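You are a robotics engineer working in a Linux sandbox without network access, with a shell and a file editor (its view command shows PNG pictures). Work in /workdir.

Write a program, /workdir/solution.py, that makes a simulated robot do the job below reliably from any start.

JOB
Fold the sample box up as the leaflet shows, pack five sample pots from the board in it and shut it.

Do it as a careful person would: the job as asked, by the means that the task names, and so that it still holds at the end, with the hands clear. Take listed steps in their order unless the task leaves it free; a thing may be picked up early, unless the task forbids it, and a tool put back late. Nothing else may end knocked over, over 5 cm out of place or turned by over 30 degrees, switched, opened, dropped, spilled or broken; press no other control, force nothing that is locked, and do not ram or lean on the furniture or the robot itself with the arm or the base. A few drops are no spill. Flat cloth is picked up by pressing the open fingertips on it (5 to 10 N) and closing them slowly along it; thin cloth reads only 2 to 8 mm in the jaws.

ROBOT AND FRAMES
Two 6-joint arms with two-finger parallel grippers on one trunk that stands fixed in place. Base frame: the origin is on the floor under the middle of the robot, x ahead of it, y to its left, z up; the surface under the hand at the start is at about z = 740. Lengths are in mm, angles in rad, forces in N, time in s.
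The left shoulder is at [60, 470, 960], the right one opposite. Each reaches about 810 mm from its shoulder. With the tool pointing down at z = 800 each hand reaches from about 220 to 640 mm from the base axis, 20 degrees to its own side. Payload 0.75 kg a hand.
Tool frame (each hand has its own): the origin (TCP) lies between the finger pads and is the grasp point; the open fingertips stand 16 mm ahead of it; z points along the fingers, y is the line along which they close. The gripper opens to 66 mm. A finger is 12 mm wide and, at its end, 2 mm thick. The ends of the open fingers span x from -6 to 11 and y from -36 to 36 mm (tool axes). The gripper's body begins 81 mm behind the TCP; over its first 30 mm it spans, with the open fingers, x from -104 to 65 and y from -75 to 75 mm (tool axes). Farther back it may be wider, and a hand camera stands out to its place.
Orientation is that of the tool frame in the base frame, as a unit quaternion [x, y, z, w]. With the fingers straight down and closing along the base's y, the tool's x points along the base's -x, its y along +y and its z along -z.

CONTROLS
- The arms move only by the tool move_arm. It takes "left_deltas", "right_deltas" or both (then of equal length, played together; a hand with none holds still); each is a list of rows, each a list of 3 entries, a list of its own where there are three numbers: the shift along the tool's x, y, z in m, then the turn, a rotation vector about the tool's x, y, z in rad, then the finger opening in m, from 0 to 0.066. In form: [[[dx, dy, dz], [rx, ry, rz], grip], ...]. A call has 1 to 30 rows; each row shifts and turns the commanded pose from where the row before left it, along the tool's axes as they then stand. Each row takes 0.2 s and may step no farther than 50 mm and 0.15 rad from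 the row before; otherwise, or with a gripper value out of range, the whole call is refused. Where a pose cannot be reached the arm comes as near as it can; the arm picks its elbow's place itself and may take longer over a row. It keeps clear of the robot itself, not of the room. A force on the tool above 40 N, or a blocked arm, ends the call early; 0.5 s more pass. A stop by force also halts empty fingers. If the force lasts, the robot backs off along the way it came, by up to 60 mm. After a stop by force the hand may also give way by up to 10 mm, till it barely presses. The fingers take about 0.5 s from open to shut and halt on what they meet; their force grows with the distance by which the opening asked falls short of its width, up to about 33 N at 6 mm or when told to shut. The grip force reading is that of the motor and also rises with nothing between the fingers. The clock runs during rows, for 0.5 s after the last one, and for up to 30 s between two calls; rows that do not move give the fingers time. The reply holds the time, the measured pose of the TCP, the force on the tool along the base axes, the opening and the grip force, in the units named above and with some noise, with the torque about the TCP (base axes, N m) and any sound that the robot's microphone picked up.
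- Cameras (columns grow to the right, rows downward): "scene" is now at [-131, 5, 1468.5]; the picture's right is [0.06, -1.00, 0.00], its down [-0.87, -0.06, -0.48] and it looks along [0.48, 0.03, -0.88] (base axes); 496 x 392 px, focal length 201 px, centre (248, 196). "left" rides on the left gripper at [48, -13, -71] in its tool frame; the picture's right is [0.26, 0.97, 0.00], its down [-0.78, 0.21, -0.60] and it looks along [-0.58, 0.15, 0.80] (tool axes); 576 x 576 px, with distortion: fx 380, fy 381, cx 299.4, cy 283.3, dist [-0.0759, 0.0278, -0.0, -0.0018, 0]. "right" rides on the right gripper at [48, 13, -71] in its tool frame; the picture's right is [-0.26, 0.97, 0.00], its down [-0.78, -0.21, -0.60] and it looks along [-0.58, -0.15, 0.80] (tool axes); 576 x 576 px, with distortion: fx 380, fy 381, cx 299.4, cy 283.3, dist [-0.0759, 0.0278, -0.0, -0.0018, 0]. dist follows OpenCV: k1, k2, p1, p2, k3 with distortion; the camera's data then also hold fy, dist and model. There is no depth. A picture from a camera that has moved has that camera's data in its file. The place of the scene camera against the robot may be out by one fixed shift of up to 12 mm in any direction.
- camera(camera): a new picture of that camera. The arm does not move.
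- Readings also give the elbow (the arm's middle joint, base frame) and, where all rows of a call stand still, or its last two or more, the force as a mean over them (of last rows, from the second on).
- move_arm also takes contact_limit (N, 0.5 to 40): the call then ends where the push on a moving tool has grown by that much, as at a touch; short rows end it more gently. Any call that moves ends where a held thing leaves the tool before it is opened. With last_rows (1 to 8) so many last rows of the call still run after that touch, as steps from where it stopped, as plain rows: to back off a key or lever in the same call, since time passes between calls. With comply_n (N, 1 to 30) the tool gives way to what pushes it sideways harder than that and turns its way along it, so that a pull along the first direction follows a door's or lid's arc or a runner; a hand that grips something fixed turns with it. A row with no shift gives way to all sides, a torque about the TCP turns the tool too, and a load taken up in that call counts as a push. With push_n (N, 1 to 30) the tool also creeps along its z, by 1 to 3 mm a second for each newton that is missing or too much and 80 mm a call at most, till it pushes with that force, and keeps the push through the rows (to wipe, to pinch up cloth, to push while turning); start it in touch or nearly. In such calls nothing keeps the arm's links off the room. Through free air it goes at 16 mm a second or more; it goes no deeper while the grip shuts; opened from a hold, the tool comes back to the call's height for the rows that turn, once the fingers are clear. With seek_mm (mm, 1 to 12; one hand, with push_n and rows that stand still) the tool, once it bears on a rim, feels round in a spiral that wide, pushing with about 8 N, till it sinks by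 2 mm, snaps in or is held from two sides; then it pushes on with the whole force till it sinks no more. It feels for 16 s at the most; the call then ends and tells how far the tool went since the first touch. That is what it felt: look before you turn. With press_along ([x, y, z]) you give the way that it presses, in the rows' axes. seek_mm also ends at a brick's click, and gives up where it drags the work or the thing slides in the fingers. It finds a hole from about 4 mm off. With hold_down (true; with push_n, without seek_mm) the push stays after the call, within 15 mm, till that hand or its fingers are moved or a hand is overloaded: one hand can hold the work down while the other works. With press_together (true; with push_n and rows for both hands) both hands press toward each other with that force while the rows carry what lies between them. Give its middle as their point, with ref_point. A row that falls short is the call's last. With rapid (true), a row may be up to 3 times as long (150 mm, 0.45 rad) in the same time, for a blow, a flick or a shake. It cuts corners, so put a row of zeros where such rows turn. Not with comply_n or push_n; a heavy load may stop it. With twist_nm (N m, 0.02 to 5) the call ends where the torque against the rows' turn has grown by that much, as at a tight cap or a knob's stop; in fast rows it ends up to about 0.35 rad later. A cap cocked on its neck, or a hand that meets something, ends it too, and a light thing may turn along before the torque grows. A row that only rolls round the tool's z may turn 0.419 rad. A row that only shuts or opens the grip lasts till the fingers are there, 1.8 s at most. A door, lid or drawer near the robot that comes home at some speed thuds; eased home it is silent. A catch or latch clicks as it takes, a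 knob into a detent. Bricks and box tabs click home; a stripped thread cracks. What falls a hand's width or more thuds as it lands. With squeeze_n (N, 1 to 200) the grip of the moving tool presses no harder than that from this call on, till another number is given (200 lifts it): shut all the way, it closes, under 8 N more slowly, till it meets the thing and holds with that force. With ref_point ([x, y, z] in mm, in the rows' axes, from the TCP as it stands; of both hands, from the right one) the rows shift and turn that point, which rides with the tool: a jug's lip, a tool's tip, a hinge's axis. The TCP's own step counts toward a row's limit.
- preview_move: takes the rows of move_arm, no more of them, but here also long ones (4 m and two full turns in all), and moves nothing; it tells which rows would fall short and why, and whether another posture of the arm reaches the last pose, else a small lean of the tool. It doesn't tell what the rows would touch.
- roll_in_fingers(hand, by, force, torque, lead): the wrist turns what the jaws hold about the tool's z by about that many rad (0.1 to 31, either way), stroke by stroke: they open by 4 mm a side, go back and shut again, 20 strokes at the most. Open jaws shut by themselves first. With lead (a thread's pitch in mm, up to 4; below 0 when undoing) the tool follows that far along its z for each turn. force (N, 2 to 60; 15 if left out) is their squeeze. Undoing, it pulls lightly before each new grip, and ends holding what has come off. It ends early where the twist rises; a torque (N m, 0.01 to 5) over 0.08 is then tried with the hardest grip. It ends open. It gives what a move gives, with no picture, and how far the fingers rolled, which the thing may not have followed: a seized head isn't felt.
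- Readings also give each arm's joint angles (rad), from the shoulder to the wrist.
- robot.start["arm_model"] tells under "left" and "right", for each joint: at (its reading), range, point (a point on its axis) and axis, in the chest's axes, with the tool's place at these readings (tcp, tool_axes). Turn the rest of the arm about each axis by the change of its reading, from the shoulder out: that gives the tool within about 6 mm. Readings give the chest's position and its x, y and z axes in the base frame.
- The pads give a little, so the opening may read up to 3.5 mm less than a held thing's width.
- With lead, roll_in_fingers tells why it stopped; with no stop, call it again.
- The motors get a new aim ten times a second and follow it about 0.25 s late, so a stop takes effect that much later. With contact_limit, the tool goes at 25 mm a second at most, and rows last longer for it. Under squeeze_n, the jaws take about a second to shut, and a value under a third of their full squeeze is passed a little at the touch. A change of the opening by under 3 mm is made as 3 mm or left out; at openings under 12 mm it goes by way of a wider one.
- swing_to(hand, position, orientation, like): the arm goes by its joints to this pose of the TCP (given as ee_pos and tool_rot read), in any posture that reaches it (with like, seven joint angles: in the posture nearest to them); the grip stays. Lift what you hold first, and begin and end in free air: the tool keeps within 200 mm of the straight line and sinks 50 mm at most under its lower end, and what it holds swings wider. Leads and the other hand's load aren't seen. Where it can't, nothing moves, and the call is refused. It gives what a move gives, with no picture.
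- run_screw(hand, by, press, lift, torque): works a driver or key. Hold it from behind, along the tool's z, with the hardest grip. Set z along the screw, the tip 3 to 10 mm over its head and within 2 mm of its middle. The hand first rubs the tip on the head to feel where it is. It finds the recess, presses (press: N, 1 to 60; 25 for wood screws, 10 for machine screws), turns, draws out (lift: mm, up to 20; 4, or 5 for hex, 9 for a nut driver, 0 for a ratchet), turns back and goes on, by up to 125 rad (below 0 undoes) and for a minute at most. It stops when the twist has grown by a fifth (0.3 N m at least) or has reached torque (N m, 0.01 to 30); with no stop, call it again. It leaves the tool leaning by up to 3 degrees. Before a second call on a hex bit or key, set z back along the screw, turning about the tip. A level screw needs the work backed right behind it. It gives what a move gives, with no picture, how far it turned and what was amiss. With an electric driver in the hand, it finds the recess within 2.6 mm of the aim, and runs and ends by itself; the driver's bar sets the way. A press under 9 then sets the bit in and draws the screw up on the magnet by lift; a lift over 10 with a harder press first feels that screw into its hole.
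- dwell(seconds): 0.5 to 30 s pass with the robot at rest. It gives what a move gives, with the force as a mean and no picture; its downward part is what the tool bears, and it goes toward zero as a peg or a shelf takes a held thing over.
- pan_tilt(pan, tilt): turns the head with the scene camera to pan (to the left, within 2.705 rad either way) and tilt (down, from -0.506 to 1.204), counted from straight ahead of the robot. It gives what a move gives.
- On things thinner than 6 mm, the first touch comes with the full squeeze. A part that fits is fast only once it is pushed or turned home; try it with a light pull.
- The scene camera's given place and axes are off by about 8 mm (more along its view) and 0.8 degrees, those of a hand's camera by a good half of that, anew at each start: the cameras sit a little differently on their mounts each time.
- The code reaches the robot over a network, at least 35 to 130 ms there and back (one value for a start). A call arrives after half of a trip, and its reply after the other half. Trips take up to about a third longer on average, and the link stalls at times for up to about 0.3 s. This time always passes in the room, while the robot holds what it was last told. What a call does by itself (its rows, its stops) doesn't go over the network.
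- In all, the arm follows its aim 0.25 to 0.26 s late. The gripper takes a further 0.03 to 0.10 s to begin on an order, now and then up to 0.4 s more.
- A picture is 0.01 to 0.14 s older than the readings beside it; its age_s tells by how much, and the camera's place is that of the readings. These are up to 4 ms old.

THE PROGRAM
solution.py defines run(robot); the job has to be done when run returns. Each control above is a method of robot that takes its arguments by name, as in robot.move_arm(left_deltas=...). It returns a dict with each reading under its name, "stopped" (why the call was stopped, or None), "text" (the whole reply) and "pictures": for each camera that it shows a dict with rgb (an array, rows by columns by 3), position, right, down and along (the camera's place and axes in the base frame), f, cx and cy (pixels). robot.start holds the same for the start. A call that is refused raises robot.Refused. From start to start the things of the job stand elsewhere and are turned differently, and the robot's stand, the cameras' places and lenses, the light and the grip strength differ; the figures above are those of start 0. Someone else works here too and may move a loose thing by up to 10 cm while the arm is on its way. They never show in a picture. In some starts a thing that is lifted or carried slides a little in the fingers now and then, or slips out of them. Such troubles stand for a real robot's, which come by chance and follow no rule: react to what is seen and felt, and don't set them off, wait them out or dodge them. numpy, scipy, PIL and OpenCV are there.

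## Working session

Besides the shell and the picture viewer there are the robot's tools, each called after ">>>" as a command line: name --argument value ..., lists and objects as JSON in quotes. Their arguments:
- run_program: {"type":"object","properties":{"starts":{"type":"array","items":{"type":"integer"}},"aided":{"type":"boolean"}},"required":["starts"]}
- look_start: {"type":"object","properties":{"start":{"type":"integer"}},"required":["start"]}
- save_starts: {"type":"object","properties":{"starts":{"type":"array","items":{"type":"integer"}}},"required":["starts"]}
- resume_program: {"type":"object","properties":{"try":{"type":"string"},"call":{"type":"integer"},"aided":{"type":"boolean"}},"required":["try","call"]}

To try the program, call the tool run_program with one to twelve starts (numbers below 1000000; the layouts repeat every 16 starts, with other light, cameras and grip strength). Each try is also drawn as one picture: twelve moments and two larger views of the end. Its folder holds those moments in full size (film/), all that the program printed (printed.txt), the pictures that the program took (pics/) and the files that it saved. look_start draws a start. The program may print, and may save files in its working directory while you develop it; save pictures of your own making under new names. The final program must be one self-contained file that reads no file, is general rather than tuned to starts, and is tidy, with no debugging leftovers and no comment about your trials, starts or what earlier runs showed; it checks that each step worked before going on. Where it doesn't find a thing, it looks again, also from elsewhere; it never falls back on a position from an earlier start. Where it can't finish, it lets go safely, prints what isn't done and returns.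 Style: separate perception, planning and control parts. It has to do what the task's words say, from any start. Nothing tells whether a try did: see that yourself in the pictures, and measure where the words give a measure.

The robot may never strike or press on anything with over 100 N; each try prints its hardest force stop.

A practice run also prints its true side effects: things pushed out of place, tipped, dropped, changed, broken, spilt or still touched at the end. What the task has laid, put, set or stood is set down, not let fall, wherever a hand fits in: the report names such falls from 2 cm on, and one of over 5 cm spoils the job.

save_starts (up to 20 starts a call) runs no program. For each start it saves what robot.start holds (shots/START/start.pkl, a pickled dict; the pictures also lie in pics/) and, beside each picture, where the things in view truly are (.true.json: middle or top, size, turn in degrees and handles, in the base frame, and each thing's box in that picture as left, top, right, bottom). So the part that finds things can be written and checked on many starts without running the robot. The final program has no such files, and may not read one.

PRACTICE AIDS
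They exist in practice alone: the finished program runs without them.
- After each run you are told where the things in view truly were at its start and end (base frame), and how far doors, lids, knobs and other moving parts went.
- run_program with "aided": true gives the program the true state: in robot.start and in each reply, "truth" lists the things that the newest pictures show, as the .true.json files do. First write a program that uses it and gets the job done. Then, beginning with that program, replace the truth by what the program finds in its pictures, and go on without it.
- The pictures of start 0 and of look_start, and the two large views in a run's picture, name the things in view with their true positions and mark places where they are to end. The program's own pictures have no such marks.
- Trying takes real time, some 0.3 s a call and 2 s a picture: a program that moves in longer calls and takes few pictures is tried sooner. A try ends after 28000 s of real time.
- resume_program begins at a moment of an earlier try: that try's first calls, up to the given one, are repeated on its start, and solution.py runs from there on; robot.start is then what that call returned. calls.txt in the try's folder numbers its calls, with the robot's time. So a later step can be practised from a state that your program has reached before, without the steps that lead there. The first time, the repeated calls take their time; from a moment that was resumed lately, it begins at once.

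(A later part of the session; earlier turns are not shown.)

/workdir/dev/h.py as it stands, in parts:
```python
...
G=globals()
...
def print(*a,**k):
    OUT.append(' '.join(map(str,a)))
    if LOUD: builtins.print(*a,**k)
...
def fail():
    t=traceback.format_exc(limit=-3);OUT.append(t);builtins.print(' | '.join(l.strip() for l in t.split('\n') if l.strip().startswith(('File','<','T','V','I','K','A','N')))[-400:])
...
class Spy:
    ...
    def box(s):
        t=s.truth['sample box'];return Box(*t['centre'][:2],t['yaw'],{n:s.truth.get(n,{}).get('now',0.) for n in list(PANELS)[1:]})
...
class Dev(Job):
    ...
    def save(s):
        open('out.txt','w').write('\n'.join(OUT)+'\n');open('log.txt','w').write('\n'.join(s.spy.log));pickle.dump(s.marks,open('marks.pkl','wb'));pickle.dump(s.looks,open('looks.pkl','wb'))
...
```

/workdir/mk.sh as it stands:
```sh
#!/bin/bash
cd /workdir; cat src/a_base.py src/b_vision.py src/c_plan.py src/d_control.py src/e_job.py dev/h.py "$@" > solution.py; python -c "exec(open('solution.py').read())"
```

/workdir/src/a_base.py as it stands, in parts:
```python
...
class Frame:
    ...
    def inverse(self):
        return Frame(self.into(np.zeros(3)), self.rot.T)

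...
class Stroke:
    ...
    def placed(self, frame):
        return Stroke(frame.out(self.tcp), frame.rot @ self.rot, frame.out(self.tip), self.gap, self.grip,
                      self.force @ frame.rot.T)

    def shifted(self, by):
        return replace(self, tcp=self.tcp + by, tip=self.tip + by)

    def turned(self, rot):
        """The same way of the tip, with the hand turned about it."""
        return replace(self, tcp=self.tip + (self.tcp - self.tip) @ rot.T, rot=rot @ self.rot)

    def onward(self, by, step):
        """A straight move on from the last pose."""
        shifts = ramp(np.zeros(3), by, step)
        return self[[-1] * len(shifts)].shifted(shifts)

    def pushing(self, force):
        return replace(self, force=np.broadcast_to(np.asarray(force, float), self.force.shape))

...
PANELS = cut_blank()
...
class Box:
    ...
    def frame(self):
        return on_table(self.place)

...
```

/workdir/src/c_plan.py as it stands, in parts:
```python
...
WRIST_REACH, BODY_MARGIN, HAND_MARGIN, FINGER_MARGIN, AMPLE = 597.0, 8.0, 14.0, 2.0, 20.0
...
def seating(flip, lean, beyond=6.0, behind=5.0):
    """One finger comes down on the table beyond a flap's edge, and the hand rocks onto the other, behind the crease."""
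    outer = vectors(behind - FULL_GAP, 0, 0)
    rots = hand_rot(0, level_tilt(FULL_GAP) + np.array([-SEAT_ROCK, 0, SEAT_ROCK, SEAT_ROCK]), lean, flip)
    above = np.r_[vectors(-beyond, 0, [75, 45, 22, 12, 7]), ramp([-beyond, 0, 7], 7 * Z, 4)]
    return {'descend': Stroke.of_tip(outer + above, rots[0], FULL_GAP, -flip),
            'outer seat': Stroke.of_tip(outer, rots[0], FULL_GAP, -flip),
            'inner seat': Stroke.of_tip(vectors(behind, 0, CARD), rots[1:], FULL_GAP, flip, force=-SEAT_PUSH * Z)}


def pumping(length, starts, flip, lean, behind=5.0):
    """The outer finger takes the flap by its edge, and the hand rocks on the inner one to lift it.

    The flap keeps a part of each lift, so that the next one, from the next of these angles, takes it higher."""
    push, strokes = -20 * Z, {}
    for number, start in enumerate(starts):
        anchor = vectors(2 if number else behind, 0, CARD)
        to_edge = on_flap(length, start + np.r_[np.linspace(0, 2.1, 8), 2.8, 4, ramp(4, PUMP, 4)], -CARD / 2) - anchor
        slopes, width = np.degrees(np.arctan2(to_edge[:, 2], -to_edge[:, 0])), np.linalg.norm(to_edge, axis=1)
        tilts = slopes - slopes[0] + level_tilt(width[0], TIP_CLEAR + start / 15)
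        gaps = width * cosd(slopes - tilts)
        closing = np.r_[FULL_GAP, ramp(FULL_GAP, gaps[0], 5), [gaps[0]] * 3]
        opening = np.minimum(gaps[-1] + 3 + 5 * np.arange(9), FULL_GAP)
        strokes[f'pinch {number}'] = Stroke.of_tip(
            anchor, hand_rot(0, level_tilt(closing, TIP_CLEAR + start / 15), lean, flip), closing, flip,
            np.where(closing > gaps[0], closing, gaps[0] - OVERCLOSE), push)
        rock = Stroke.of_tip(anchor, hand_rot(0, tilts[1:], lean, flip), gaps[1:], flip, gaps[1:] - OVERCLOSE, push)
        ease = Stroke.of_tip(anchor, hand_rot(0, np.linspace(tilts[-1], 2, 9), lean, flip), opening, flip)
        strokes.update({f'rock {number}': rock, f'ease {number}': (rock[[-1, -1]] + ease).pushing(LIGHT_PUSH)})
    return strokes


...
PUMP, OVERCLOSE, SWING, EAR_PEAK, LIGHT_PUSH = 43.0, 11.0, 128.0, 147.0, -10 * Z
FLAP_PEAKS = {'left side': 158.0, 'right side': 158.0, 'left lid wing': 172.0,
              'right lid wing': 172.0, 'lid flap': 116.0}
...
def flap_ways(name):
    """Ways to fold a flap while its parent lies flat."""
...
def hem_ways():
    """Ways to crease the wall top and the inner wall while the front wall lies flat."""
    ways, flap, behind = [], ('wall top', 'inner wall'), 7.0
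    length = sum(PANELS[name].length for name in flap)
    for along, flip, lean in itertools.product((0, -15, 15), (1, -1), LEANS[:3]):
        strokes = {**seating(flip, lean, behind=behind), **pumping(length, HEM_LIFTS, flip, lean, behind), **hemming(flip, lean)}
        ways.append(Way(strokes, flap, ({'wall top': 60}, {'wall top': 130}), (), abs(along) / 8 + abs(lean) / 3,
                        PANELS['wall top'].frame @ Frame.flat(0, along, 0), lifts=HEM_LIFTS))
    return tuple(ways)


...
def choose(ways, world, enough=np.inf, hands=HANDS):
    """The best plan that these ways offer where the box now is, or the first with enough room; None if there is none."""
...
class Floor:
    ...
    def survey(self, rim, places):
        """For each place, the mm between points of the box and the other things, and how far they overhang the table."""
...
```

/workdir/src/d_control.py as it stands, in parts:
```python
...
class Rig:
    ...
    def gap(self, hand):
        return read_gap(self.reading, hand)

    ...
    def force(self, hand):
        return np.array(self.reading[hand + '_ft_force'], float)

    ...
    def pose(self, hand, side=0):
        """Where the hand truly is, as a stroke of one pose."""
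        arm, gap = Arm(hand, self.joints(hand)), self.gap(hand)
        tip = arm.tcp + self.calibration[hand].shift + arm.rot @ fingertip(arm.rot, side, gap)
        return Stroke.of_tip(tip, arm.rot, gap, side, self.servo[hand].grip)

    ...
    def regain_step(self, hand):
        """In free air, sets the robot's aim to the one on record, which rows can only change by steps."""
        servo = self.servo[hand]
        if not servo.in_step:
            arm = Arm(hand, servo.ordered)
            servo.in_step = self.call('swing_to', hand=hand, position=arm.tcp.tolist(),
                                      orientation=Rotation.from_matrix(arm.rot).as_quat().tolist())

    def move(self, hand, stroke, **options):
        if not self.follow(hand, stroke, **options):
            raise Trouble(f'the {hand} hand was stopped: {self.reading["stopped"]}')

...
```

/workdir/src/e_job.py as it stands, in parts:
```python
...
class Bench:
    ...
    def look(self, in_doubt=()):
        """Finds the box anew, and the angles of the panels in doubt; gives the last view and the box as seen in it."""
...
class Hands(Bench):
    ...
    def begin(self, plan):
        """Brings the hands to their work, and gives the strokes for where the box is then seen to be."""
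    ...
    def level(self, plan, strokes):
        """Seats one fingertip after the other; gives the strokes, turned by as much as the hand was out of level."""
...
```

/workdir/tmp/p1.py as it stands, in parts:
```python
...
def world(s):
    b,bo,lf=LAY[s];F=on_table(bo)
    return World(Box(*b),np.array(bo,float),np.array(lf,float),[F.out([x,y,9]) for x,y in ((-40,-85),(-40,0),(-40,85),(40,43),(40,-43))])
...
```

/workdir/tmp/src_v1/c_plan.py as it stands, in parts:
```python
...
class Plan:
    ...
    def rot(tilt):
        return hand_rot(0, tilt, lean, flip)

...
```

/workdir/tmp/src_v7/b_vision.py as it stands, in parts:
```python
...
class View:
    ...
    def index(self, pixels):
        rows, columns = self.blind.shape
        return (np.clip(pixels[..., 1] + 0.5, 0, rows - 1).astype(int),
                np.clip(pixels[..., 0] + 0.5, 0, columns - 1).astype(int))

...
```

```bash
cd /workdir; cat src/b_vision.py | sed -n 331,520p
```

```text
        for _ in range(8):
            trust = slopes.T * weights / (1 + ((misses - slopes @ step) / (reach / 4)) ** 2) / 4
            step = np.linalg.solve(trust @ slopes + np.eye(len(free)), trust @ misses + astray)
        for (values, i, _, doubt), change in zip(free, step):
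            values[i] += change * doubt


def grid(*axes):
    return np.stack(np.meshgrid(*axes, indexing='ij'), -1).reshape(-1, len(axes))


def around(middle, reach, step):
    return middle + step * np.arange(-round(reach / step), round(reach / step) + 1)


def rate_places(view, shape, places, slack, count=110):
    """How well the picture shows the thing at each of many places (x, y, yaw), give or take the slack."""
    edges = shape.edges(view).placed(shape.frames(view))
    edges = edges[np.unique(np.linspace(0, len(edges) - 1, count).astype(int))]
    home, camera = on_table(shape.values[:3]), view.frame()
    pairs = [home.into(edges.points + way * slack * edges.outward) for way in (-1, 1)]
    ratings = []
    for some in np.array_split(places, len(places) // 2000 + 1):
        rots, origins = np.swapaxes(turn(2, some[:, 2]), 1, 2), vectors(some[:, :1], some[:, 1:2], TABLE_Z)
        ratings.append(view.match(*(camera.into(points @ rots + origins) for points in pairs), edges.tone))
    return np.concatenate(ratings)


def search(view, shape, places, step, yaw_step):
    """Puts the thing at the best of these places, which lie a step apart; tells how well it shows there."""
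    ratings = rate_places(view, shape, places, step)
    best = places[np.argsort(ratings)[-40:]]
    finer = (best[:, None] + grid(*[around(0, s / 2, s / 4) for s in (step, step, yaw_step)])).reshape(-1, 3)
    ratings = rate_places(view, shape, finer, max(step / 2, 3.0), 300)
    shape.values[:3] = finer[np.argmax(ratings)]
    return ratings.max()


def align(view, shape, reach):
    """Turns a hand's view by up to so many degrees, till the thing shows where it is held to be."""
    edges = Sighting(view, shape).visible().placed(shape.frames(view))
    camera, hand = view.frame(), view.carrier()
    turns = grid(around(0, reach, 0.8), around(0, reach, 0.8), around(0, reach, 2.0))
    rots = Rotation.from_rotvec(turns, degrees=True).as_matrix()
    slack = 0.014 * np.linalg.norm(edges.points - camera.origin, axis=1, keepdims=True)
    ratings = view.match(*(camera.into(edges.points + way * slack * edges.outward) @ rots for way in (-1, 1)), edges.tone)
    rot = view.mounted.rot @ rots[np.argmax(ratings)] @ view.mounted.rot.T
    pivot = hand.into(camera.origin)
    view.nudge[:] = np.r_[pivot - rot @ pivot, np.degrees(to_rotvec(rot))]
    view.blind = view.find_blind()


def match_view(view, shape, screens):
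    """Finds how far a hand is from where it reads, from a thing of known place; tells how well the thing then shows."""
    align(view, shape, 7)
    sighting = Sighting(view, shape, screens)
    adjust([sighting], [(view.nudge, 0, (25, 25, 25, 4, 4, 4))], (12, 8, 5, 3))
    return sighting.agreement().mean()


def find_mount(view):
    """From the sight of its own fingers, finds where a hand's camera sits."""
    fingers, mount = Fingers([]), view.calibrations[view.camera].mount
    sighting = Sighting(view, fingers)
    mount[:] = 0
    sighting.measure(1)
    shifts = grid(around(0, 13, 1), around(0, 12, 1), around(0, 14, 2))
    pixels = view.project(view.mounted.into(sighting.edges.points) - shifts[:, None])
    tones = cv2.GaussianBlur(view.tones, (0, 0), 1.5)
    change = tones[view.index(pixels - 3 * sighting.normals)] - tones[view.index(pixels + 3 * sighting.normals)]
    mount[:3] = shifts[np.argmax(np.minimum(edge_strength(change, UNKNOWN), 0.4).mean(-1))]
    adjust([sighting], [(mount, 0, MOUNT_DOUBT[view.camera])], (8, 5, 3))
    return sighting.agreement().mean()


def calibrate(views, shape):
    """Finds the errors of the arms and cameras, together with the place of the box, from several views of it."""
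    calibrations, sightings = views[0].calibrations, [Sighting(view, shape) for view in views]
    unknowns = [(shape.values, shape.values, (30, 30, 10))]
    for camera in sorted({view.camera for view in views}):
        unknowns.append((calibrations[camera].mount, 0, MOUNT_DOUBT[camera]))
        if camera in HANDS:
            unknowns += [(calibrations[camera].joints, 0, JOINT_DOUBT), (calibrations[camera].shift, 0, (1.5, 1.5, 1.5))]
    for view in views:
        if view.camera in HANDS:
            sightings.append(Sighting(view, Fingers([])))
            unknowns.append((view.nudge, 0, POSE_DOUBT))
    adjust(sightings, unknowns, (5, 4, 3))
    return [s.agreement().mean() for s in sightings]


def find_blank(view):
    shape = BoxShape(Box(400, 0, 0))
    search(view, shape, grid(np.arange(190, 680, 14.0), np.arange(-480, 560, 14.0), np.arange(-180, 180, 6.0)), 14, 6)
    sighting = Sighting(view, shape)
    adjust([sighting], [(shape.values, shape.values, (30, 30, 10))], (3, 2))
    return shape if sighting.agreement().sum() > 130 else None


def find_pots(view, middle, reach, foot, least=0.45):
    """The pots that stand at this height near a place, the clearest first."""
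    eye = view.frame().origin
    step = max(2.0, np.linalg.norm(eye - vectors(*middle, TABLE_Z)) / 250)
    places = grid(around(middle[0], reach[0], step), around(middle[1], reach[1], step), [0.0])
    ratings = rate_places(view, PotShape([*middle, 0, foot]), places, 2 + step / 2)
    pots = []
    while ratings.max() > least and len(pots) < 2 * POT_COUNT:
        pot = PotShape([*places[np.argmax(ratings)], foot])
        adjust([Sighting(view, pot)], [(pot.values, pot.values, (5, 5))], (4, 3))
        ratings[np.linalg.norm(places[:, :2] - pot.values[:2], axis=1) < 1.7 * POT_RADIUS] = -1
        pots.append(vectors(*pot.values[:2], TABLE_Z + foot))
    return pots


def board_shape(place):
    corners = vectors(*(np.array([(-1, -1), (1, -1), (1, 1), (-1, 1)]) * BOARD_HALF[:2]).T, 2 * BOARD_HALF[2])
    return Shape(place, Edges.of_outline(corners, 5, BOARD_TONE))


def find_board(view, pots):
    middle = np.median(pots, axis=0)
    shape = board_shape([*middle[:2], 0])
    places = grid(around(middle[0], 60, 6), around(middle[1], 60, 6), np.arange(0, 180, 3.0))
    inside = np.abs(rotate(turn(2, -places[:, 2:]), np.array(pots) - vectors(places[:, :1], places[:, 1:2], 0)))
    carried = (inside[..., :2] < np.array(BOARD_HALF[:2]) - POT_RADIUS / 2).all(-1).sum(-1)
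    search(view, shape, places[carried == carried.max()], 6, 3)
    adjust([Sighting(view, shape, map(pot_solid, pots))], [(shape.values, shape.values, (4, 4, 2))], (2,))
    return shape.values


def refind_board(view, place):
    """The board stays where it was unless it shows clearly better somewhere near."""
    shape = board_shape(place)
    before = search(view, shape, np.array([place]), 6, 3)
    after = search(view, shape, grid(around(place[0], 114, 6), around(place[1], 114, 6), around(place[2], 30, 3)), 6, 3)
    return shape.values if after > before + 0.1 else place


def find_leaflet(view):
    """The place of the leaflet, which faces the robot, or None."""
    shape = Shape([600, 400, -90], Edges.of_outline(LEAFLET_SHEET, 8, WHITE_TONE))
    places = grid(np.arange(300, 950, 16.0), np.arange(-800, 800, 16.0), np.arange(-150, -29, 5.0))
    if search(view, shape, places, 16, 5) < 0.4:
        return None
    adjust([Sighting(view, shape)], [(shape.values, shape.values, (10, 10, 4))], (3, 2))
    return shape.values


def find_world(view, box):
    """The things around the blank, or None if the pots on their board do not show."""
    pots = find_pots(view, *SEARCHED, 2 * BOARD_HALF[2], 0.5)[:POT_COUNT]
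    return World(box, find_board(view, pots), find_leaflet(view), pots) if len(pots) > 2 else None


def fit_box(view, box, screens, reaches=(12, 8, 5, 3), in_doubt=()):
    """Fits a box that is nearly right to a view, and tells how well the view bears it out, from 0 to 1."""
    shape = BoxShape(box, in_doubt)
    sighting = Sighting(view, shape, screens)
    doubts = [6, 6, 2] + [4 * (angle > 10) for angle in box.angles.values()]
    adjust([sighting], [(shape.values, shape.values.copy(), doubts), (view.nudge, 0, POSE_DOUBT)], reaches)
    agreement = sighting.agreement()
    weights = 1 + sighting.edges.tone.any(-1)
    return shape.box, (weights * agreement).sum() / (weights.sum() + 20)


def find_box(view, box, screens, reach, sweep, in_doubt=()):
    """Looks for the box, in the shape that it is held to have, within so many mm and degrees of its last place."""
    shape = BoxShape(box, in_doubt)
    step = np.linalg.norm(view.frame().origin - box.frame.origin) / 60
    yaw_step = step / 2.5
    search(view, shape, grid(around(box.x, reach, step), around(box.y, reach, step), around(box.yaw, sweep, yaw_step)), step, yaw_step)
    return fit_box(view, shape.box, screens, (6, 4, 3), in_doubt)


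def find_angles(sights, screens, in_doubt):
    """The angles of the panels in doubt, from views that are each given with the box as it was found in them."""
    def support(name, angle, rest):
        total = 0.0
        for view, box in sights:
            sighting = Sighting(view, BoxShape(box.bent({**angles, name: angle}), rest), screens)
            agreement = sighting.agreement()
            total += (agreement[np.array([name in lineage(other) for other in PANELS])[sighting.edges.part]] - 0.6).sum()
        return total

    angles = {}
    for number, name in enumerate(in_doubt, 1):
        tried = np.arange(0, 115, min(3.0, 300 / PANELS[name].length))
        angles[name] = max(tried, key=lambda angle: support(name, angle, in_doubt[number:]))
    return angles
```

```bash
cd /workdir; for s in 0 1 4 6 9 12; do echo "#### $s"; grep -E "plan |seat|rock" runs/089_start$s/out.txt | awk '/plan/{printf "\n%s %s %s %s %s: ", $2,$3,$4,$5,$6} /seat/{printf "seat %s ", $2} /rock/{n++; printf "[%s %s %s] ", $2,$3,$6}' | grep seat | cut -c1-150; done
```

```text
#### 0
#### 1
left side left 20 0.0: seat -0.1 [-1.6 -6.3 LS:40] [-4.2 -4.1 LS:60] 
right side left 14 2.75: seat 0.5 [-2.0 -6.1 RS:40] [-4.9 -4.5 RS:60] 
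wall top left 15 0.0: seat 0.3 [-2.5 -6.6 WT:22] [-2.9 -3.5 WT:20] [-4.8 -6.6 WT:16] [-6.6 -9.0 IW:61] 
front wall left 16 4.0: seat 0.9 [0.8 -1.8 RFE:90] [-5.6 -9.6 RFE:87] 
right lid wing left 20: seat 0.1 [-0.4 -4.5 RLW:39] [-2.6 -2.0 RLW:60] 
left lid wing left 20: seat 0.0 [0.7 -12.5 LLW:7] [-7.3 -6.4 LLW:47] [-2.6 -3.5 LLW:65] 
lid flap left 15 2.75: seat -0.3 [3.3 -12.3 LF:3] [-5.2 -3.8 LF:40] [-0.5 -1.6 LF:61] 
#### 4
#### 6
left side left 17 2.75: seat 0.2 [-0.2 -6.5 LS:40] [-4.8 -4.2 LS:60] 
right side left 15 0.0: seat -0.1 [-0.5 -10.7 RS:5] [-3.0 -6.5 RS:45] [-4.1 -5.6 RS:64] 
wall top left 17 0.0: seat 0.0 [-2.3 -9.9 WT:2] [-8.2 -7.5 WT:17] [-4.4 -8.0 WT:12] [-8.3 -7.8 WT:8] [-8.6 -9.5 IW:59] 
front wall left 20 0.0: seat -0.0 [3.5 0.4 FW:40] [3.5 0.3 RFE:83] 
front wall left 13 1.875: seat 0.2 
front wall left 16 1.875: seat 0.3 
front wall left 13 4.0: seat -0.1 
front wall left 14 5.875: seat -0.7 
#### 9
right side left 14 4.0: seat 0.3 [-0.6 -13.3 RS:7] [-8.6 -7.2 RS:43] [-5.4 -5.4 RS:64] 
left side left 8 2.75: seat -0.1 [-1.9 -11.3 LS:8] [-7.4 -6.5 LS:47] [-6.3 -5.7 LS:64] 
wall top left 11 4.0: seat 0.4 [-1.7 -11.7 ] [-8.4 -7.5 WT:13] [-3.2 -4.4 WT:8] [-7.9 -7.5 WT:4] 
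wall top left 9 5.875: seat 0.4 [-0.0 -8.9 WT:8] 
#### 12
left side left 20 0.0: seat 0.0 [-2.6 -6.5 LS:40] [-4.4 -3.6 LS:58] 
right side left 3 8.0: seat 1.1 [-2.9 -6.1 RS:41] [-3.7 -3.8 RS:60] 
wall top left 17 0.0: seat -0.5 [-2.8 -6.8 WT:26] [-2.2 -1.8 WT:28] [-2.5 -2.3 IW:31] [-2.4 -3.3 WT:24] [-3.5 -5.3 WT:21] [-5.3 -8.2 WT:17] [-9.6 -12.
front wall left 20 0.0: seat -0.4 [-0.1 0.0 FW:38] [1.1 1.1 RFE:83] 
```

```bash
cd /workdir; cp -r src tmp/src_v8; cat > dev/x9.py <<'EOF'
def run(robot):
    j=Dev(robot);rig=j.rig;j.quiet=True
    try:
        j.survey();rng=np.random.default_rng(int(abs(j.world.box.x)))
        for name in ('left side','right lid wing','lid flap','right side','left lid wing','inner wall'):
            if name=='inner wall': FLAP_PEAKS[name]=88
            plan=choose(flap_ways(name),j.world,AMPLE-5)
            if not plan or plan.merit<2: continue
            hand=plan.hand;L=PANELS[name].length
            r0=plan.way.strokes['outer seat'].rot[0];flip=int(np.sign(r0[0,1]));lean=float(np.round(np.degrees(np.arcsin(-r0[1,2]))))
            st0=j.begin(plan);st=j.level(plan,st0);R=st['outer seat'].rot[0]@st0['outer seat'].rot[0].T
            F=j.world.box.frame@plan.way.frame;ax=F.rot[:,1];t0=j.spy.box().frame@plan.way.frame
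            def ang(): return round(j.spy.truth[name]['now']+(j.spy.truth['wall top']['now'] if name=='inner wall' else 0),1)
            out=[]
            def trial(c,sq,behind=5):
                G['TIP_CLEAR']=c;s=pumping(L,(0,),flip,lean,behind)
                now=j.spy.box().frame@plan.way.frame;Fn=F@t0.inverse()@now;x0=now.origin
                pinch,rock=(s[k].placed(Fn).turned(R) for k in ('pinch 0','rock 0'));rock=rock[:12];g0=pinch.gap[-1]
                rig.move(hand,pinch[[0,0]].pushing(0).shifted(4*Z)+pinch[[0,0]]+pinch,squeeze_n=sq);g1=rig.gap(hand)-g0
                rig.move(hand,rock);g2=rig.gap(hand)-g0;an=ang()
                rig.move(hand,replace(rock[[10,8,6]],grip=np.array([g0-9,g0+3,66.])).pushing(LIGHT_PUSH)+pinch[[0,0]].pushing(0).shifted(4*Z))
                out.append((c,sq,behind,g1,g2,an,(F.rot.T@((j.spy.box().frame@plan.way.frame).origin-x0))[0]))
            T=[(.4,11),(-.2,11),(-.8,11),(.4,14),(-.2,14),(-.8,14),(.4,18),(-.2,14,8)]
            for k in rng.permutation(len(T)): trial(*T[k])
            print('##',name,hand,flip,lean,'rest',ang())
            for o in sorted(out,key=lambda o:(o[2],o[1],-o[0])): print('   c %4.1f sq %d b %d gap %5.1f %5.1f ang %4.1f moved %4.1f'%o)
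            now=rig.pose(hand);rig.move(hand,now.onward(70*Z,20));j.look()
    except Exception: fail()
    finally: j.save()
EOF
./mk.sh dev/x9.py
```

```text
(no output)
```

>>> run_program --starts '[1,6,9,12]' --aided true

```text
start 1: the program ran to its end; ended at 137 s after 54 calls; force stops 1, the hardest at 42 N; side effects: sample box is still touched; picture: runs/090_start1/film.png
truly, at the start (base frame, mm): sample box middle [315.0, 136.0, 741.0], turned -98.0 degrees; sample pot middle [314.0, -292.0, 761.0], turned -177.0 degrees; sample box inside top [316.0, 135.0, 743.0], turned -98.0 degrees; sample pot middle [412.0, -152.0, 761.0], turned 115.0 degrees; sample pot middle [322.0, -141.0, 761.0], turned 132.0 degrees; sample pot middle [363.0, -222.0, 761.0], turned 149.0 degrees; sample pot middle [273.0, -211.0, 761.0], turned 166.0 degrees; sample box right side middle [297.0, 11.0, 741.0], turned to 0.0 degrees (shut 90.0, open 0.0); sample box right back ear middle [395.0, -3.0, 741.0], turned to 0.0 degrees (shut 90.0, open 0.0); sample box back wall middle [413.0, 122.0, 741.0], turned to -0.0 degrees (shut 90.0, open 0.0); sample box right lid wing middle [492.0, -6.0, 741.0], turned to 0.0 degrees (shut 90.0, open 0.0); sample box lid middle [505.0, 109.0, 741.0], turned to 0.0 degrees (shut 90.0, open 0.0); sample box front wall middle [217.0, 149.0, 741.0], turned to -0.0 degrees (shut 90.0, open 0.0); board middle [330.0, -199.0, 744.0], turned 145.0 degrees; sample box left side middle [332.0, 260.0, 741.0], turned to 0.0 degrees (shut 90.0, open 0.0); sample box left back ear middle [429.0, 247.0, 741.0], turned to 0.0 degrees (shut 90.0, open 0.0)
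truly, at the end (base frame, mm): sample box middle [317.0, 124.0, 742.0], turned -98.0 degrees; sample pot middle [314.0, -292.0, 761.0], turned -177.0 degrees; sample box inside top [319.0, 124.0, 743.0], turned -98.0 degrees; sample pot middle [412.0, -152.0, 761.0], turned 115.0 degrees; sample pot middle [322.0, -141.0, 761.0], turned 132.0 degrees; sample pot middle [363.0, -222.0, 761.0], turned 149.0 degrees; sample pot middle [273.0, -211.0, 761.0], turned 166.0 degrees; sample box left side middle [334.0, 249.0, 743.0], turned to 3.6 degrees (shut 90.0, open 0.0); sample box left front ear middle [235.0, 263.0, 743.0], turned to 0.0 degrees (shut 90.0, open 0.0); sample box left back ear middle [431.0, 236.0, 743.0], turned to 0.0 degrees (shut 90.0, open 0.0); sample box front wall middle [219.0, 138.0, 742.0], turned to 0.0 degrees (shut 90.0, open 0.0); sample box back wall middle [415.0, 111.0, 742.0], turned to 0.0 degrees (shut 90.0, open 0.0); sample box left lid wing middle [526.0, 212.0, 742.0], turned to 0.0 degrees (shut 90.0, open 0.0); sample box lid middle [507.0, 98.0, 741.0], turned to -0.0 degrees (shut 90.0, open 0.0); sample box right side middle [300.0, -1.0, 742.0], turned to 0.0 degrees (shut 90.0, open 0.0); sample box right back ear middle [397.0, -14.0, 742.0], turned to 0.1 degrees (shut 90.0, open 0.0)
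truly, parts that move: sample box right side turns from 90 (shut) to 0 (open) degrees: 0 at the start, 0 to 0 on the way, 0 at the end; sample box right back ear turns from 90 (shut) to 0 (open) degrees: 0 at the start, 0 to 0.1 on the way, 0.1 at the end; sample box back wall turns from 90 (shut) to 0 (open) degrees: -0 at the start, -0 to -0 on the way, 0 at the end; sample box right lid wing turns from 90 (shut) to 0 (open) degrees: 0 at the start, 0 to 0 on the way, 0 at the end; sample box lid turns from 90 (shut) to 0 (open) degrees: 0 at the start, 0 to 0 on the way, -0 at the end; sample box front wall turns from 90 (shut) to 0 (open) degrees: -0 at the start, -0 to -0 on the way, 0 at the end; sample box left side turns from 90 (shut) to 0 (open) degrees: 0 at the start, 0 to 16.7 on the way, 3.6 at the end; sample box left back ear turns from 90 (shut) to 0 (open) degrees: 0 at the start, 0 to 0 on the way, 0 at the end
Traceback (most recent call last): | File "solution.py", line 2661, in run | File "solution.py", line 2657, in trial | File "solution.py", line 1949, in move | <run_path>.Trouble: the left hand was stopped: stopped in row 5 (left hand): the force on the tool passed its limit at 42 N (the readings are from after the stop); the commanded pose is now the measured one

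start 6: the program ran to its end; ended at 109 s after 45 calls; force stops 1, the hardest at 40 N; side effects: sample box is still touched; picture: runs/090_start6/film.png
truly, at the start (base frame, mm): sample box middle [370.0, 232.0, 741.0], turned -65.0 degrees; sample pot middle [491.0, -49.0, 761.0], turned -165.0 degrees; sample box inside top [371.0, 233.0, 743.0], turned -65.0 degrees; sample pot middle [404.0, -22.0, 761.0], turned 178.0 degrees; sample pot middle [506.0, -132.0, 761.0], turned -131.0 degrees; sample pot middle [420.0, -105.0, 761.0], turned -148.0 degrees; sample pot middle [475.0, 35.0, 761.0], turned 161.0 degrees; sample box right front ear middle [333.0, 76.0, 741.0], turned to -0.0 degrees (shut 90.0, open 0.0); sample box front wall middle [280.0, 190.0, 741.0], turned to -0.0 degrees (shut 90.0, open 0.0); sample box wall top middle [255.0, 178.0, 741.0], turned to -0.0 degrees (shut 90.0, open 0.0); sample box inner wall middle [230.0, 167.0, 741.0], turned to -0.0 degrees (shut 90.0, open 0.0); sample box right side middle [424.0, 118.0, 741.0], turned to 0.0 degrees (shut 90.0, open 0.0); sample box left front ear middle [225.0, 304.0, 741.0], turned to -0.0 degrees (shut 90.0, open 0.0); sample box right back ear middle [512.0, 161.0, 741.0], turned to 0.0 degrees (shut 90.0, open 0.0); sample box back wall middle [459.0, 275.0, 741.0], turned to -0.0 degrees (shut 90.0, open 0.0); sample box left side middle [316.0, 346.0, 741.0], turned to 0.0 degrees (shut 90.0, open 0.0)
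truly, at the end (base frame, mm): sample box middle [370.0, 234.0, 742.0], turned -65.0 degrees; sample pot middle [491.0, -49.0, 761.0], turned -165.0 degrees; sample box inside top [371.0, 235.0, 743.0], turned -65.0 degrees; sample pot middle [404.0, -22.0, 761.0], turned 178.0 degrees; sample pot middle [506.0, -132.0, 761.0], turned -131.0 degrees; sample pot middle [420.0, -105.0, 761.0], turned -148.0 degrees; sample pot middle [475.0, 35.0, 761.0], turned 161.0 degrees; sample box left side middle [316.0, 348.0, 742.0], turned to 0.0 degrees (shut 90.0, open 0.0); sample box left front ear middle [225.0, 305.0, 742.0], turned to 0.0 degrees (shut 90.0, open 0.0); sample box left back ear middle [405.0, 390.0, 742.0], turned to 0.0 degrees (shut 90.0, open 0.0); sample box front wall middle [280.0, 192.0, 742.0], turned to -0.0 degrees (shut 90.0, open 0.0); sample box back wall middle [459.0, 276.0, 742.0], turned to -0.0 degrees (shut 90.0, open 0.0); sample box wall top middle [255.0, 180.0, 741.0], turned to -0.0 degrees (shut 90.0, open 0.0); sample box left lid wing middle [497.0, 422.0, 741.0], turned to 0.0 degrees (shut 90.0, open 0.0); sample box inner wall middle [230.0, 168.0, 741.0], turned to -0.0 degrees (shut 90.0, open 0.0); sample box lid middle [544.0, 316.0, 742.0], turned to -0.0 degrees (shut 90.0, open 0.0)
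truly, parts that move: sample box right front ear turns from 90 (shut) to 0 (open) degrees: -0 at the start, -0 to -0 on the way, -0 at the end; sample box front wall turns from 90 (shut) to 0 (open) degrees: -0 at the start, -0 to -0 on the way, -0 at the end; sample box wall top turns from 90 (shut) to 0 (open) degrees: -0 at the start, -0 to -0 on the way, -0 at the end; sample box inner wall turns from 90 (shut) to 0 (open) degrees: -0 at the start, -0 to -0 on the way, -0 at the end; sample box right side turns from 90 (shut) to 0 (open) degrees: 0 at the start, 0 to 0 on the way, 0 at the end; sample box left front ear turns from 90 (shut) to 0 (open) degrees: -0 at the start, -0 to -0 on the way, 0 at the end; sample box right back ear turns from 90 (shut) to 0 (open) degrees: 0 at the start, 0 to 0 on the way, 0 at the end; sample box back wall turns from 90 (shut) to 0 (open) degrees: -0 at the start, -0 to -0 on the way, -0 at the end
Traceback (most recent call last): | File "solution.py", line 2661, in run | File "solution.py", line 2656, in trial | File "solution.py", line 1949, in move | <run_path>.Trouble: the left hand was stopped: stopped in row 10 (left hand): the force on the tool passed its limit at 40 N (the readings are from after the stop); the commanded pose is now the measured one

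start 9: the program ran to its end; ended at 136 s after 51 calls; force stops 1, the hardest at 41 N; side effects: none; picture: runs/090_start9/film.png
truly, at the start (base frame, mm): sample box middle [344.0, 172.0, 741.0], turned -68.0 degrees; sample pot middle [455.0, -207.0, 761.0], turned -122.0 degrees; sample box inside top [346.0, 172.0, 743.0], turned -68.0 degrees; sample pot middle [426.0, -127.0, 761.0], turned -156.0 degrees; sample pot middle [397.0, -47.0, 761.0], turned 170.0 degrees; sample pot middle [336.0, -115.0, 761.0], turned -173.0 degrees; sample pot middle [365.0, -194.0, 761.0], turned -139.0 degrees; sample box right side middle [391.0, 55.0, 741.0], turned to 0.0 degrees (shut 90.0, open 0.0); sample box front wall middle [253.0, 135.0, 741.0], turned to -0.0 degrees (shut 90.0, open 0.0); sample box right front ear middle [298.0, 18.0, 741.0], turned to -0.0 degrees (shut 90.0, open 0.0); sample box wall top middle [227.0, 125.0, 741.0], turned to -0.0 degrees (shut 90.0, open 0.0); sample box inner wall middle [201.0, 115.0, 741.0], turned to -0.0 degrees (shut 90.0, open 0.0); sample box back wall middle [436.0, 208.0, 741.0], turned to -0.0 degrees (shut 90.0, open 0.0); sample box right back ear middle [482.0, 91.0, 741.0], turned to 0.0 degrees (shut 90.0, open 0.0); sample box left side middle [298.0, 289.0, 741.0], turned to 0.0 degrees (shut 90.0, open 0.0); sample box left front ear middle [205.0, 252.0, 741.0], turned to -0.0 degrees (shut 90.0, open 0.0)
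truly, at the end (base frame, mm): sample box middle [350.0, 167.0, 742.0], turned -69.0 degrees; sample pot middle [455.0, -207.0, 761.0], turned -122.0 degrees; sample box inside top [352.0, 168.0, 743.0], turned -69.0 degrees; sample pot middle [426.0, -127.0, 761.0], turned -156.0 degrees; sample pot middle [397.0, -47.0, 761.0], turned 170.0 degrees; sample pot middle [336.0, -115.0, 761.0], turned -173.0 degrees; sample pot middle [365.0, -194.0, 761.0], turned -139.0 degrees; sample box left lid wing middle [492.0, 345.0, 742.0], turned to 0.5 degrees (shut 90.0, open 0.0); sample box left back ear middle [397.0, 320.0, 742.0], turned to 0.0 degrees (shut 90.0, open 0.0); sample box lid middle [530.0, 236.0, 741.0], turned to 0.0 degrees (shut 90.0, open 0.0); sample box back wall middle [443.0, 202.0, 742.0], turned to -0.0 degrees (shut 90.0, open 0.0); sample box lid flap middle [613.0, 267.0, 742.0], turned to 0.1 degrees (shut 90.0, open 0.0); sample box left side middle [306.0, 285.0, 742.0], turned to 0.0 degrees (shut 90.0, open 0.0); sample box right lid wing middle [574.0, 129.0, 742.0], turned to 0.0 degrees (shut 90.0, open 0.0); sample box right back ear middle [487.0, 84.0, 742.0], turned to 0.0 degrees (shut 90.0, open 0.0); sample box left front ear middle [212.0, 250.0, 742.0], turned to 0.0 degrees (shut 90.0, open 0.0)
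truly, parts that move: sample box right side turns from 90 (shut) to 0 (open) degrees: 0 at the start, 0 to 0 on the way, 0 at the end; sample box front wall turns from 90 (shut) to 0 (open) degrees: -0 at the start, -0 to -0 on the way, -0 at the end; sample box right front ear turns from 90 (shut) to 0 (open) degrees: -0 at the start, -0 to -0 on the way, -0 at the end; sample box wall top turns from 90 (shut) to 0 (open) degrees: -0 at the start, -0 to -0 on the way, -0 at the end; sample box inner wall turns from 90 (shut) to 0 (open) degrees: -0 at the start, -0 to -0 on the way, -0 at the end; sample box back wall turns from 90 (shut) to 0 (open) degrees: -0 at the start, -0.1 to -0 on the way, -0 at the end; sample box right back ear turns from 90 (shut) to 0 (open) degrees: 0 at the start, 0 to 0 on the way, 0 at the end; sample box left side turns from 90 (shut) to 0 (open) degrees: 0 at the start, 0 to 0 on the way, 0 at the end
Traceback (most recent call last): | File "solution.py", line 2661, in run | File "solution.py", line 2656, in trial | File "solution.py", line 1949, in move | <run_path>.Trouble: the left hand was stopped: stopped in row 11 (left hand): the force on the tool passed its limit at 41 N (the readings are from after the stop); the commanded pose is now the measured one

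start 12: the program ran to its end; ended at 131 s after 52 calls; force stops 1, the hardest at 40 N; side effects: none; picture: runs/090_start12/film.png
truly, at the start (base frame, mm): sample box middle [336.0, 204.0, 741.0], turned -102.0 degrees; sample pot middle [415.0, -126.0, 761.0], turned 168.0 degrees; sample box inside top [337.0, 203.0, 743.0], turned -102.0 degrees; sample pot middle [552.0, -64.0, 761.0], turned 117.0 degrees; sample pot middle [462.0, -55.0, 761.0], turned 134.0 degrees; sample pot middle [458.0, -205.0, 761.0], turned -175.0 degrees; sample pot middle [505.0, -134.0, 761.0], turned 151.0 degrees; sample box right side middle [310.0, 80.0, 741.0], turned to 0.0 degrees (shut 90.0, open 0.0); sample box right back ear middle [407.0, 61.0, 741.0], turned to 0.0 degrees (shut 90.0, open 0.0); sample box back wall middle [432.0, 184.0, 741.0], turned to -0.0 degrees (shut 90.0, open 0.0); sample box right front ear middle [213.0, 100.0, 741.0], turned to -0.0 degrees (shut 90.0, open 0.0); sample box front wall middle [239.0, 223.0, 741.0], turned to -0.0 degrees (shut 90.0, open 0.0); sample box wall top middle [211.0, 229.0, 741.0], turned to -0.0 degrees (shut 90.0, open 0.0); sample box inner wall middle [185.0, 234.0, 741.0], turned to -0.0 degrees (shut 90.0, open 0.0); board middle [472.0, -112.0, 744.0], turned 147.0 degrees; sample box right lid wing middle [504.0, 51.0, 741.0], turned to 0.0 degrees (shut 90.0, open 0.0)
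truly, at the end (base frame, mm): sample box middle [336.0, 196.0, 742.0], turned -101.0 degrees; sample pot middle [415.0, -126.0, 761.0], turned 168.0 degrees; sample box inside top [338.0, 196.0, 743.0], turned -101.0 degrees; sample pot middle [552.0, -64.0, 761.0], turned 117.0 degrees; sample pot middle [462.0, -55.0, 761.0], turned 134.0 degrees; sample pot middle [458.0, -205.0, 761.0], turned -175.0 degrees; sample pot middle [505.0, -134.0, 761.0], turned 151.0 degrees; sample box left side middle [361.0, 320.0, 742.0], turned to 1.5 degrees (shut 90.0, open 0.0); sample box left front ear middle [263.0, 340.0, 742.0], turned to 0.0 degrees (shut 90.0, open 0.0); sample box left back ear middle [457.0, 301.0, 742.0], turned to 0.0 degrees (shut 90.0, open 0.0); sample box front wall middle [239.0, 216.0, 742.0], turned to 0.0 degrees (shut 90.0, open 0.0); sample box back wall middle [433.0, 177.0, 742.0], turned to -0.0 degrees (shut 90.0, open 0.0); sample box left lid wing middle [550.0, 271.0, 742.0], turned to 0.0 degrees (shut 90.0, open 0.0); sample box lid middle [525.0, 159.0, 742.0], turned to 0.0 degrees (shut 90.0, open 0.0); sample box right side middle [312.0, 73.0, 742.0], turned to 0.0 degrees (shut 90.0, open 0.0); sample box right front ear middle [214.0, 92.0, 742.0], turned to 0.0 degrees (shut 90.0, open 0.0)
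truly, parts that move: sample box right side turns from 90 (shut) to 0 (open) degrees: 0 at the start, 0 to 0 on the way, 0 at the end; sample box right back ear turns from 90 (shut) to 0 (open) degrees: 0 at the start, 0 to 0 on the way, 0 at the end; sample box back wall turns from 90 (shut) to 0 (open) degrees: -0 at the start, -0 to -0 on the way, -0 at the end; sample box right front ear turns from 90 (shut) to 0 (open) degrees: -0 at the start, -0 to -0 on the way, 0 at the end; sample box front wall turns from 90 (shut) to 0 (open) degrees: -0 at the start, -0 to -0 on the way, 0 at the end; sample box wall top turns from 90 (shut) to 0 (open) degrees: -0 at the start, -0 to -0 on the way, -0 at the end; sample box inner wall turns from 90 (shut) to 0 (open) degrees: -0 at the start, -0 to -0 on the way, -0 at the end; sample box right lid wing turns from 90 (shut) to 0 (open) degrees: 0 at the start, 0 to 0 on the way, 0 at the end
Traceback (most recent call last): | File "solution.py", line 2661, in run | File "solution.py", line 2656, in trial | File "solution.py", line 1949, in move | <run_path>.Trouble: the left hand was stopped: stopped in row 5 (left hand): the force on the tool passed its limit at 40 N (the readings are from after the stop); the commanded pose is now the measured one
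```

```bash
cd /workdir; for s in 1 6 9 12; do echo "### $s"; tail -n 14 runs/090_start$s/log.txt | cut -c1-100; echo; done
```

```text
### 1
41 move_arm l [336.4 265.7 759.9] F[-2.  2. 13.] g65.9 4
42 move_arm l [336.3 265.8 759.9] F[ 2. -3. 14.] g65.7 2
43 move_arm l [335.  265.3 759.7] F[-2.  1. 13.] g65.9 3
44 move_arm l [329.3 261.8 758.3] F[-6.  5. 33.] g51.9 11
45 move_arm l [330.1 257.5 765.4] F[-9.  6. 28.] g51.3 12
46 move_arm l [332.4 265.2 761.3] F[ 3. -3. -2.] g65.7 6
47 move_arm l [331.  256.9 758.6] F[-8.  7. 31.] g53.2 11
48 move_arm l [331.4 252.5 765.6] F[-5.  5. 26.] g52.6 12
49 move_arm l [332.1 261.5 761.9] F[ 2. -2. -2.] g65.9 6
50 move_arm l [332.1 254.1 758.5] F[-9.  7. 30.] g53.2 11
51 move_arm l [332.8 249.7 765.5] F[-7.  6. 29.] g52.4 12
52 move_arm l [333.6 257.9 761.7] F[ 4. -2. -2.] g65.9 6
53 move_arm l [332.6 251.4 758.3] F[-6.  7. 33.] g56.6 11
54 move_arm l [332.8 250.1 758.9] F[-0.  1.  2.] g51.1 12

### 6
32 move_arm r [424.7  73.3 858.5] F[-0. -0. -3.] g66.1 9
33 dwell  0
34 camera  0
35 move_arm r [ 263.8 -469.9 1036.1] F[ 3.  1. -1.] g66.1 27
36 dwell  0
37 camera  0
38 move_arm l [310.2 360.4 832. ] F[0. 0. 2.] g66.1 12
39 dwell  0
40 camera  0
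41 move_arm l [312.6 352.5 764.1] F[-3.  1.  1.] g66.1 7
42 move_arm l [314.6 351.6 759.2] F[-3.  3. 18.] g66.1 4
43 move_arm l [314.6 351.7 759.2] F[-1.  2. 24.] g66.1 2
44 move_arm l [316.3 352.2 758.8] F[-2.  1. 17.] g65.8 3
45 move_arm l [310.8 352.7 757.8] F[ 1. -1.  3.] g65.5 11

### 9
38 move_arm l [467.7 364.8 833.6] F[-4.  1.  1.] g65.9 18
39 dwell  0
40 camera  0
41 move_arm l [471.  361.5 764.2] F[-4.  1.  1.] g65.9 7
42 move_arm l [471.  361.  759.2] F[-5.  2. 12.] g65.9 4
43 move_arm l [471.1 361.1 758.9] F[-9.  3. 22.] g65.9 2
44 move_arm l [471.8 359.6 758.6] F[-7.  2. 18.] g65.6 3
45 move_arm l [472.2 348.9 757.5] F[-13.   3.  31.] g42.6 13
46 move_arm l [473.6 343.9 762.4] F[-9.  3. 28.] g42.2 12
47 move_arm l [470.6 358.3 759.9] F[ 5. -1. -2.] g65.9 5
48 move_arm l [479.7 343.5 757.8] F[-11.   3.  28.] g44.2 13
49 move_arm l [480.9 338.5 762.3] F[-10.   4.  27.] g43.5 12
50 move_arm l [476.7 351.8 760. ] F[ 5. -3. -2.] g65.9 5
51 move_arm l [482.2 348.7 758.3] F[ 0.  1. -0.] g65.9 13

### 12
39 move_arm l [363.2 336.7 835.7] F[1. 1. 3.] g66.0 17
40 dwell  0
41 camera  0
42 move_arm l [360.9 333.3 765.9] F[-2.  1.  1.] g66.0 7
43 move_arm l [361.9 332.2 760. ] F[-3.  2.  6.] g66.0 4
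44 move_arm l [362.1 332.1 759.7] F[-6.  3. 19.] g66.0 2
45 move_arm l [360.7 330.  759.8] F[-5.  1. 16.] g66.0 3
46 move_arm l [360.6 324.5 758.5] F[-7.  2. 25.] g53.0 11
47 move_arm l [355.7 317.1 763.3] F[-5.  2. 25.] g52.2 12
48 move_arm l [361.8 328.6 761.8] F[ 3. -2. -2.] g65.8 6
49 move_arm l [356.  322.3 758.5] F[-7.  3. 25.] g52.8 11
50 move_arm l [351.8 314.8 763.1] F[-7.  4. 26.] g52.0 12
51 move_arm l [359.5 325.4 762.8] F[ 4. -2. -2.] g66.0 6
52 move_arm l [358.3 324.1 758.9] F[-0.  0.  7.] g66.0 11
```

```bash
cd /workdir; python - <<'EOF'
s=open('dev/x9.py').read()
a=s.index("            def trial(");b=s.index("            print('##'")
s=s[:a]+'''            def trial(c,sq,P=20,behind=5):
                G['TIP_CLEAR']=c;s=pumping(L,(0,),flip,lean,behind)
                now=j.spy.box().frame@plan.way.frame;Fn=F@t0.inverse()@now;x0=now.origin
                pinch,rock=(s[k].pushing(-P*Z).placed(Fn).turned(R) for k in ('pinch 0','rock 0'));rock=rock[:12];g0=pinch.gap[-1]
                try:
                    rig.move(hand,pinch[[0,0]].pushing(0).shifted(4*Z)+pinch[[0,0]].pushing(-8*Z)+pinch,squeeze_n=sq);g1=rig.gap(hand)-g0;f=np.linalg.norm(rig.force(hand))
                    rig.move(hand,rock);g2=rig.gap(hand)-g0;an=ang()
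                    rig.move(hand,replace(rock[[10,8,6]],grip=np.array([g0-9,g0+3,66.])).pushing(LIGHT_PUSH)+pinch[[0,0]].pushing(0).shifted(4*Z))
                except Trouble:
                    g1=g2=an=f=-99;rig.move(hand,pinch[[0,0]].pushing(0).shifted(4*Z)+pinch[[0,0]].pushing(0).shifted(40*Z));rig.regain_step(hand)
                out.append((c,sq,P,g1,g2,an,f,(F.rot.T@((j.spy.box().frame@plan.way.frame).origin-x0))[0]))
            T=[(.4,11),(.4,14),(.4,17),(1.,14),(1.,17),(.4,14,16),(.4,17,16),(-.1,14,17)]
            for k in rng.permutation(len(T)): trial(*T[k])
            ALL.extend((name,)+o for o in out)
'''+s[b:]
s=s.replace("b %d gap %5.1f %5.1f ang %4.1f moved","P %d gap %5.1f %5.1f ang %4.1f F %2.0f moved").replace("def run(robot):","ALL=[]\ndef run(robot):").replace("finally: j.save()","finally: j.save();pickle.dump(ALL,open('all.pkl','wb'))")
open('dev/x9.py','w').write(s)
EOF
./mk.sh dev/x9.py
```

```text
(no output)
```

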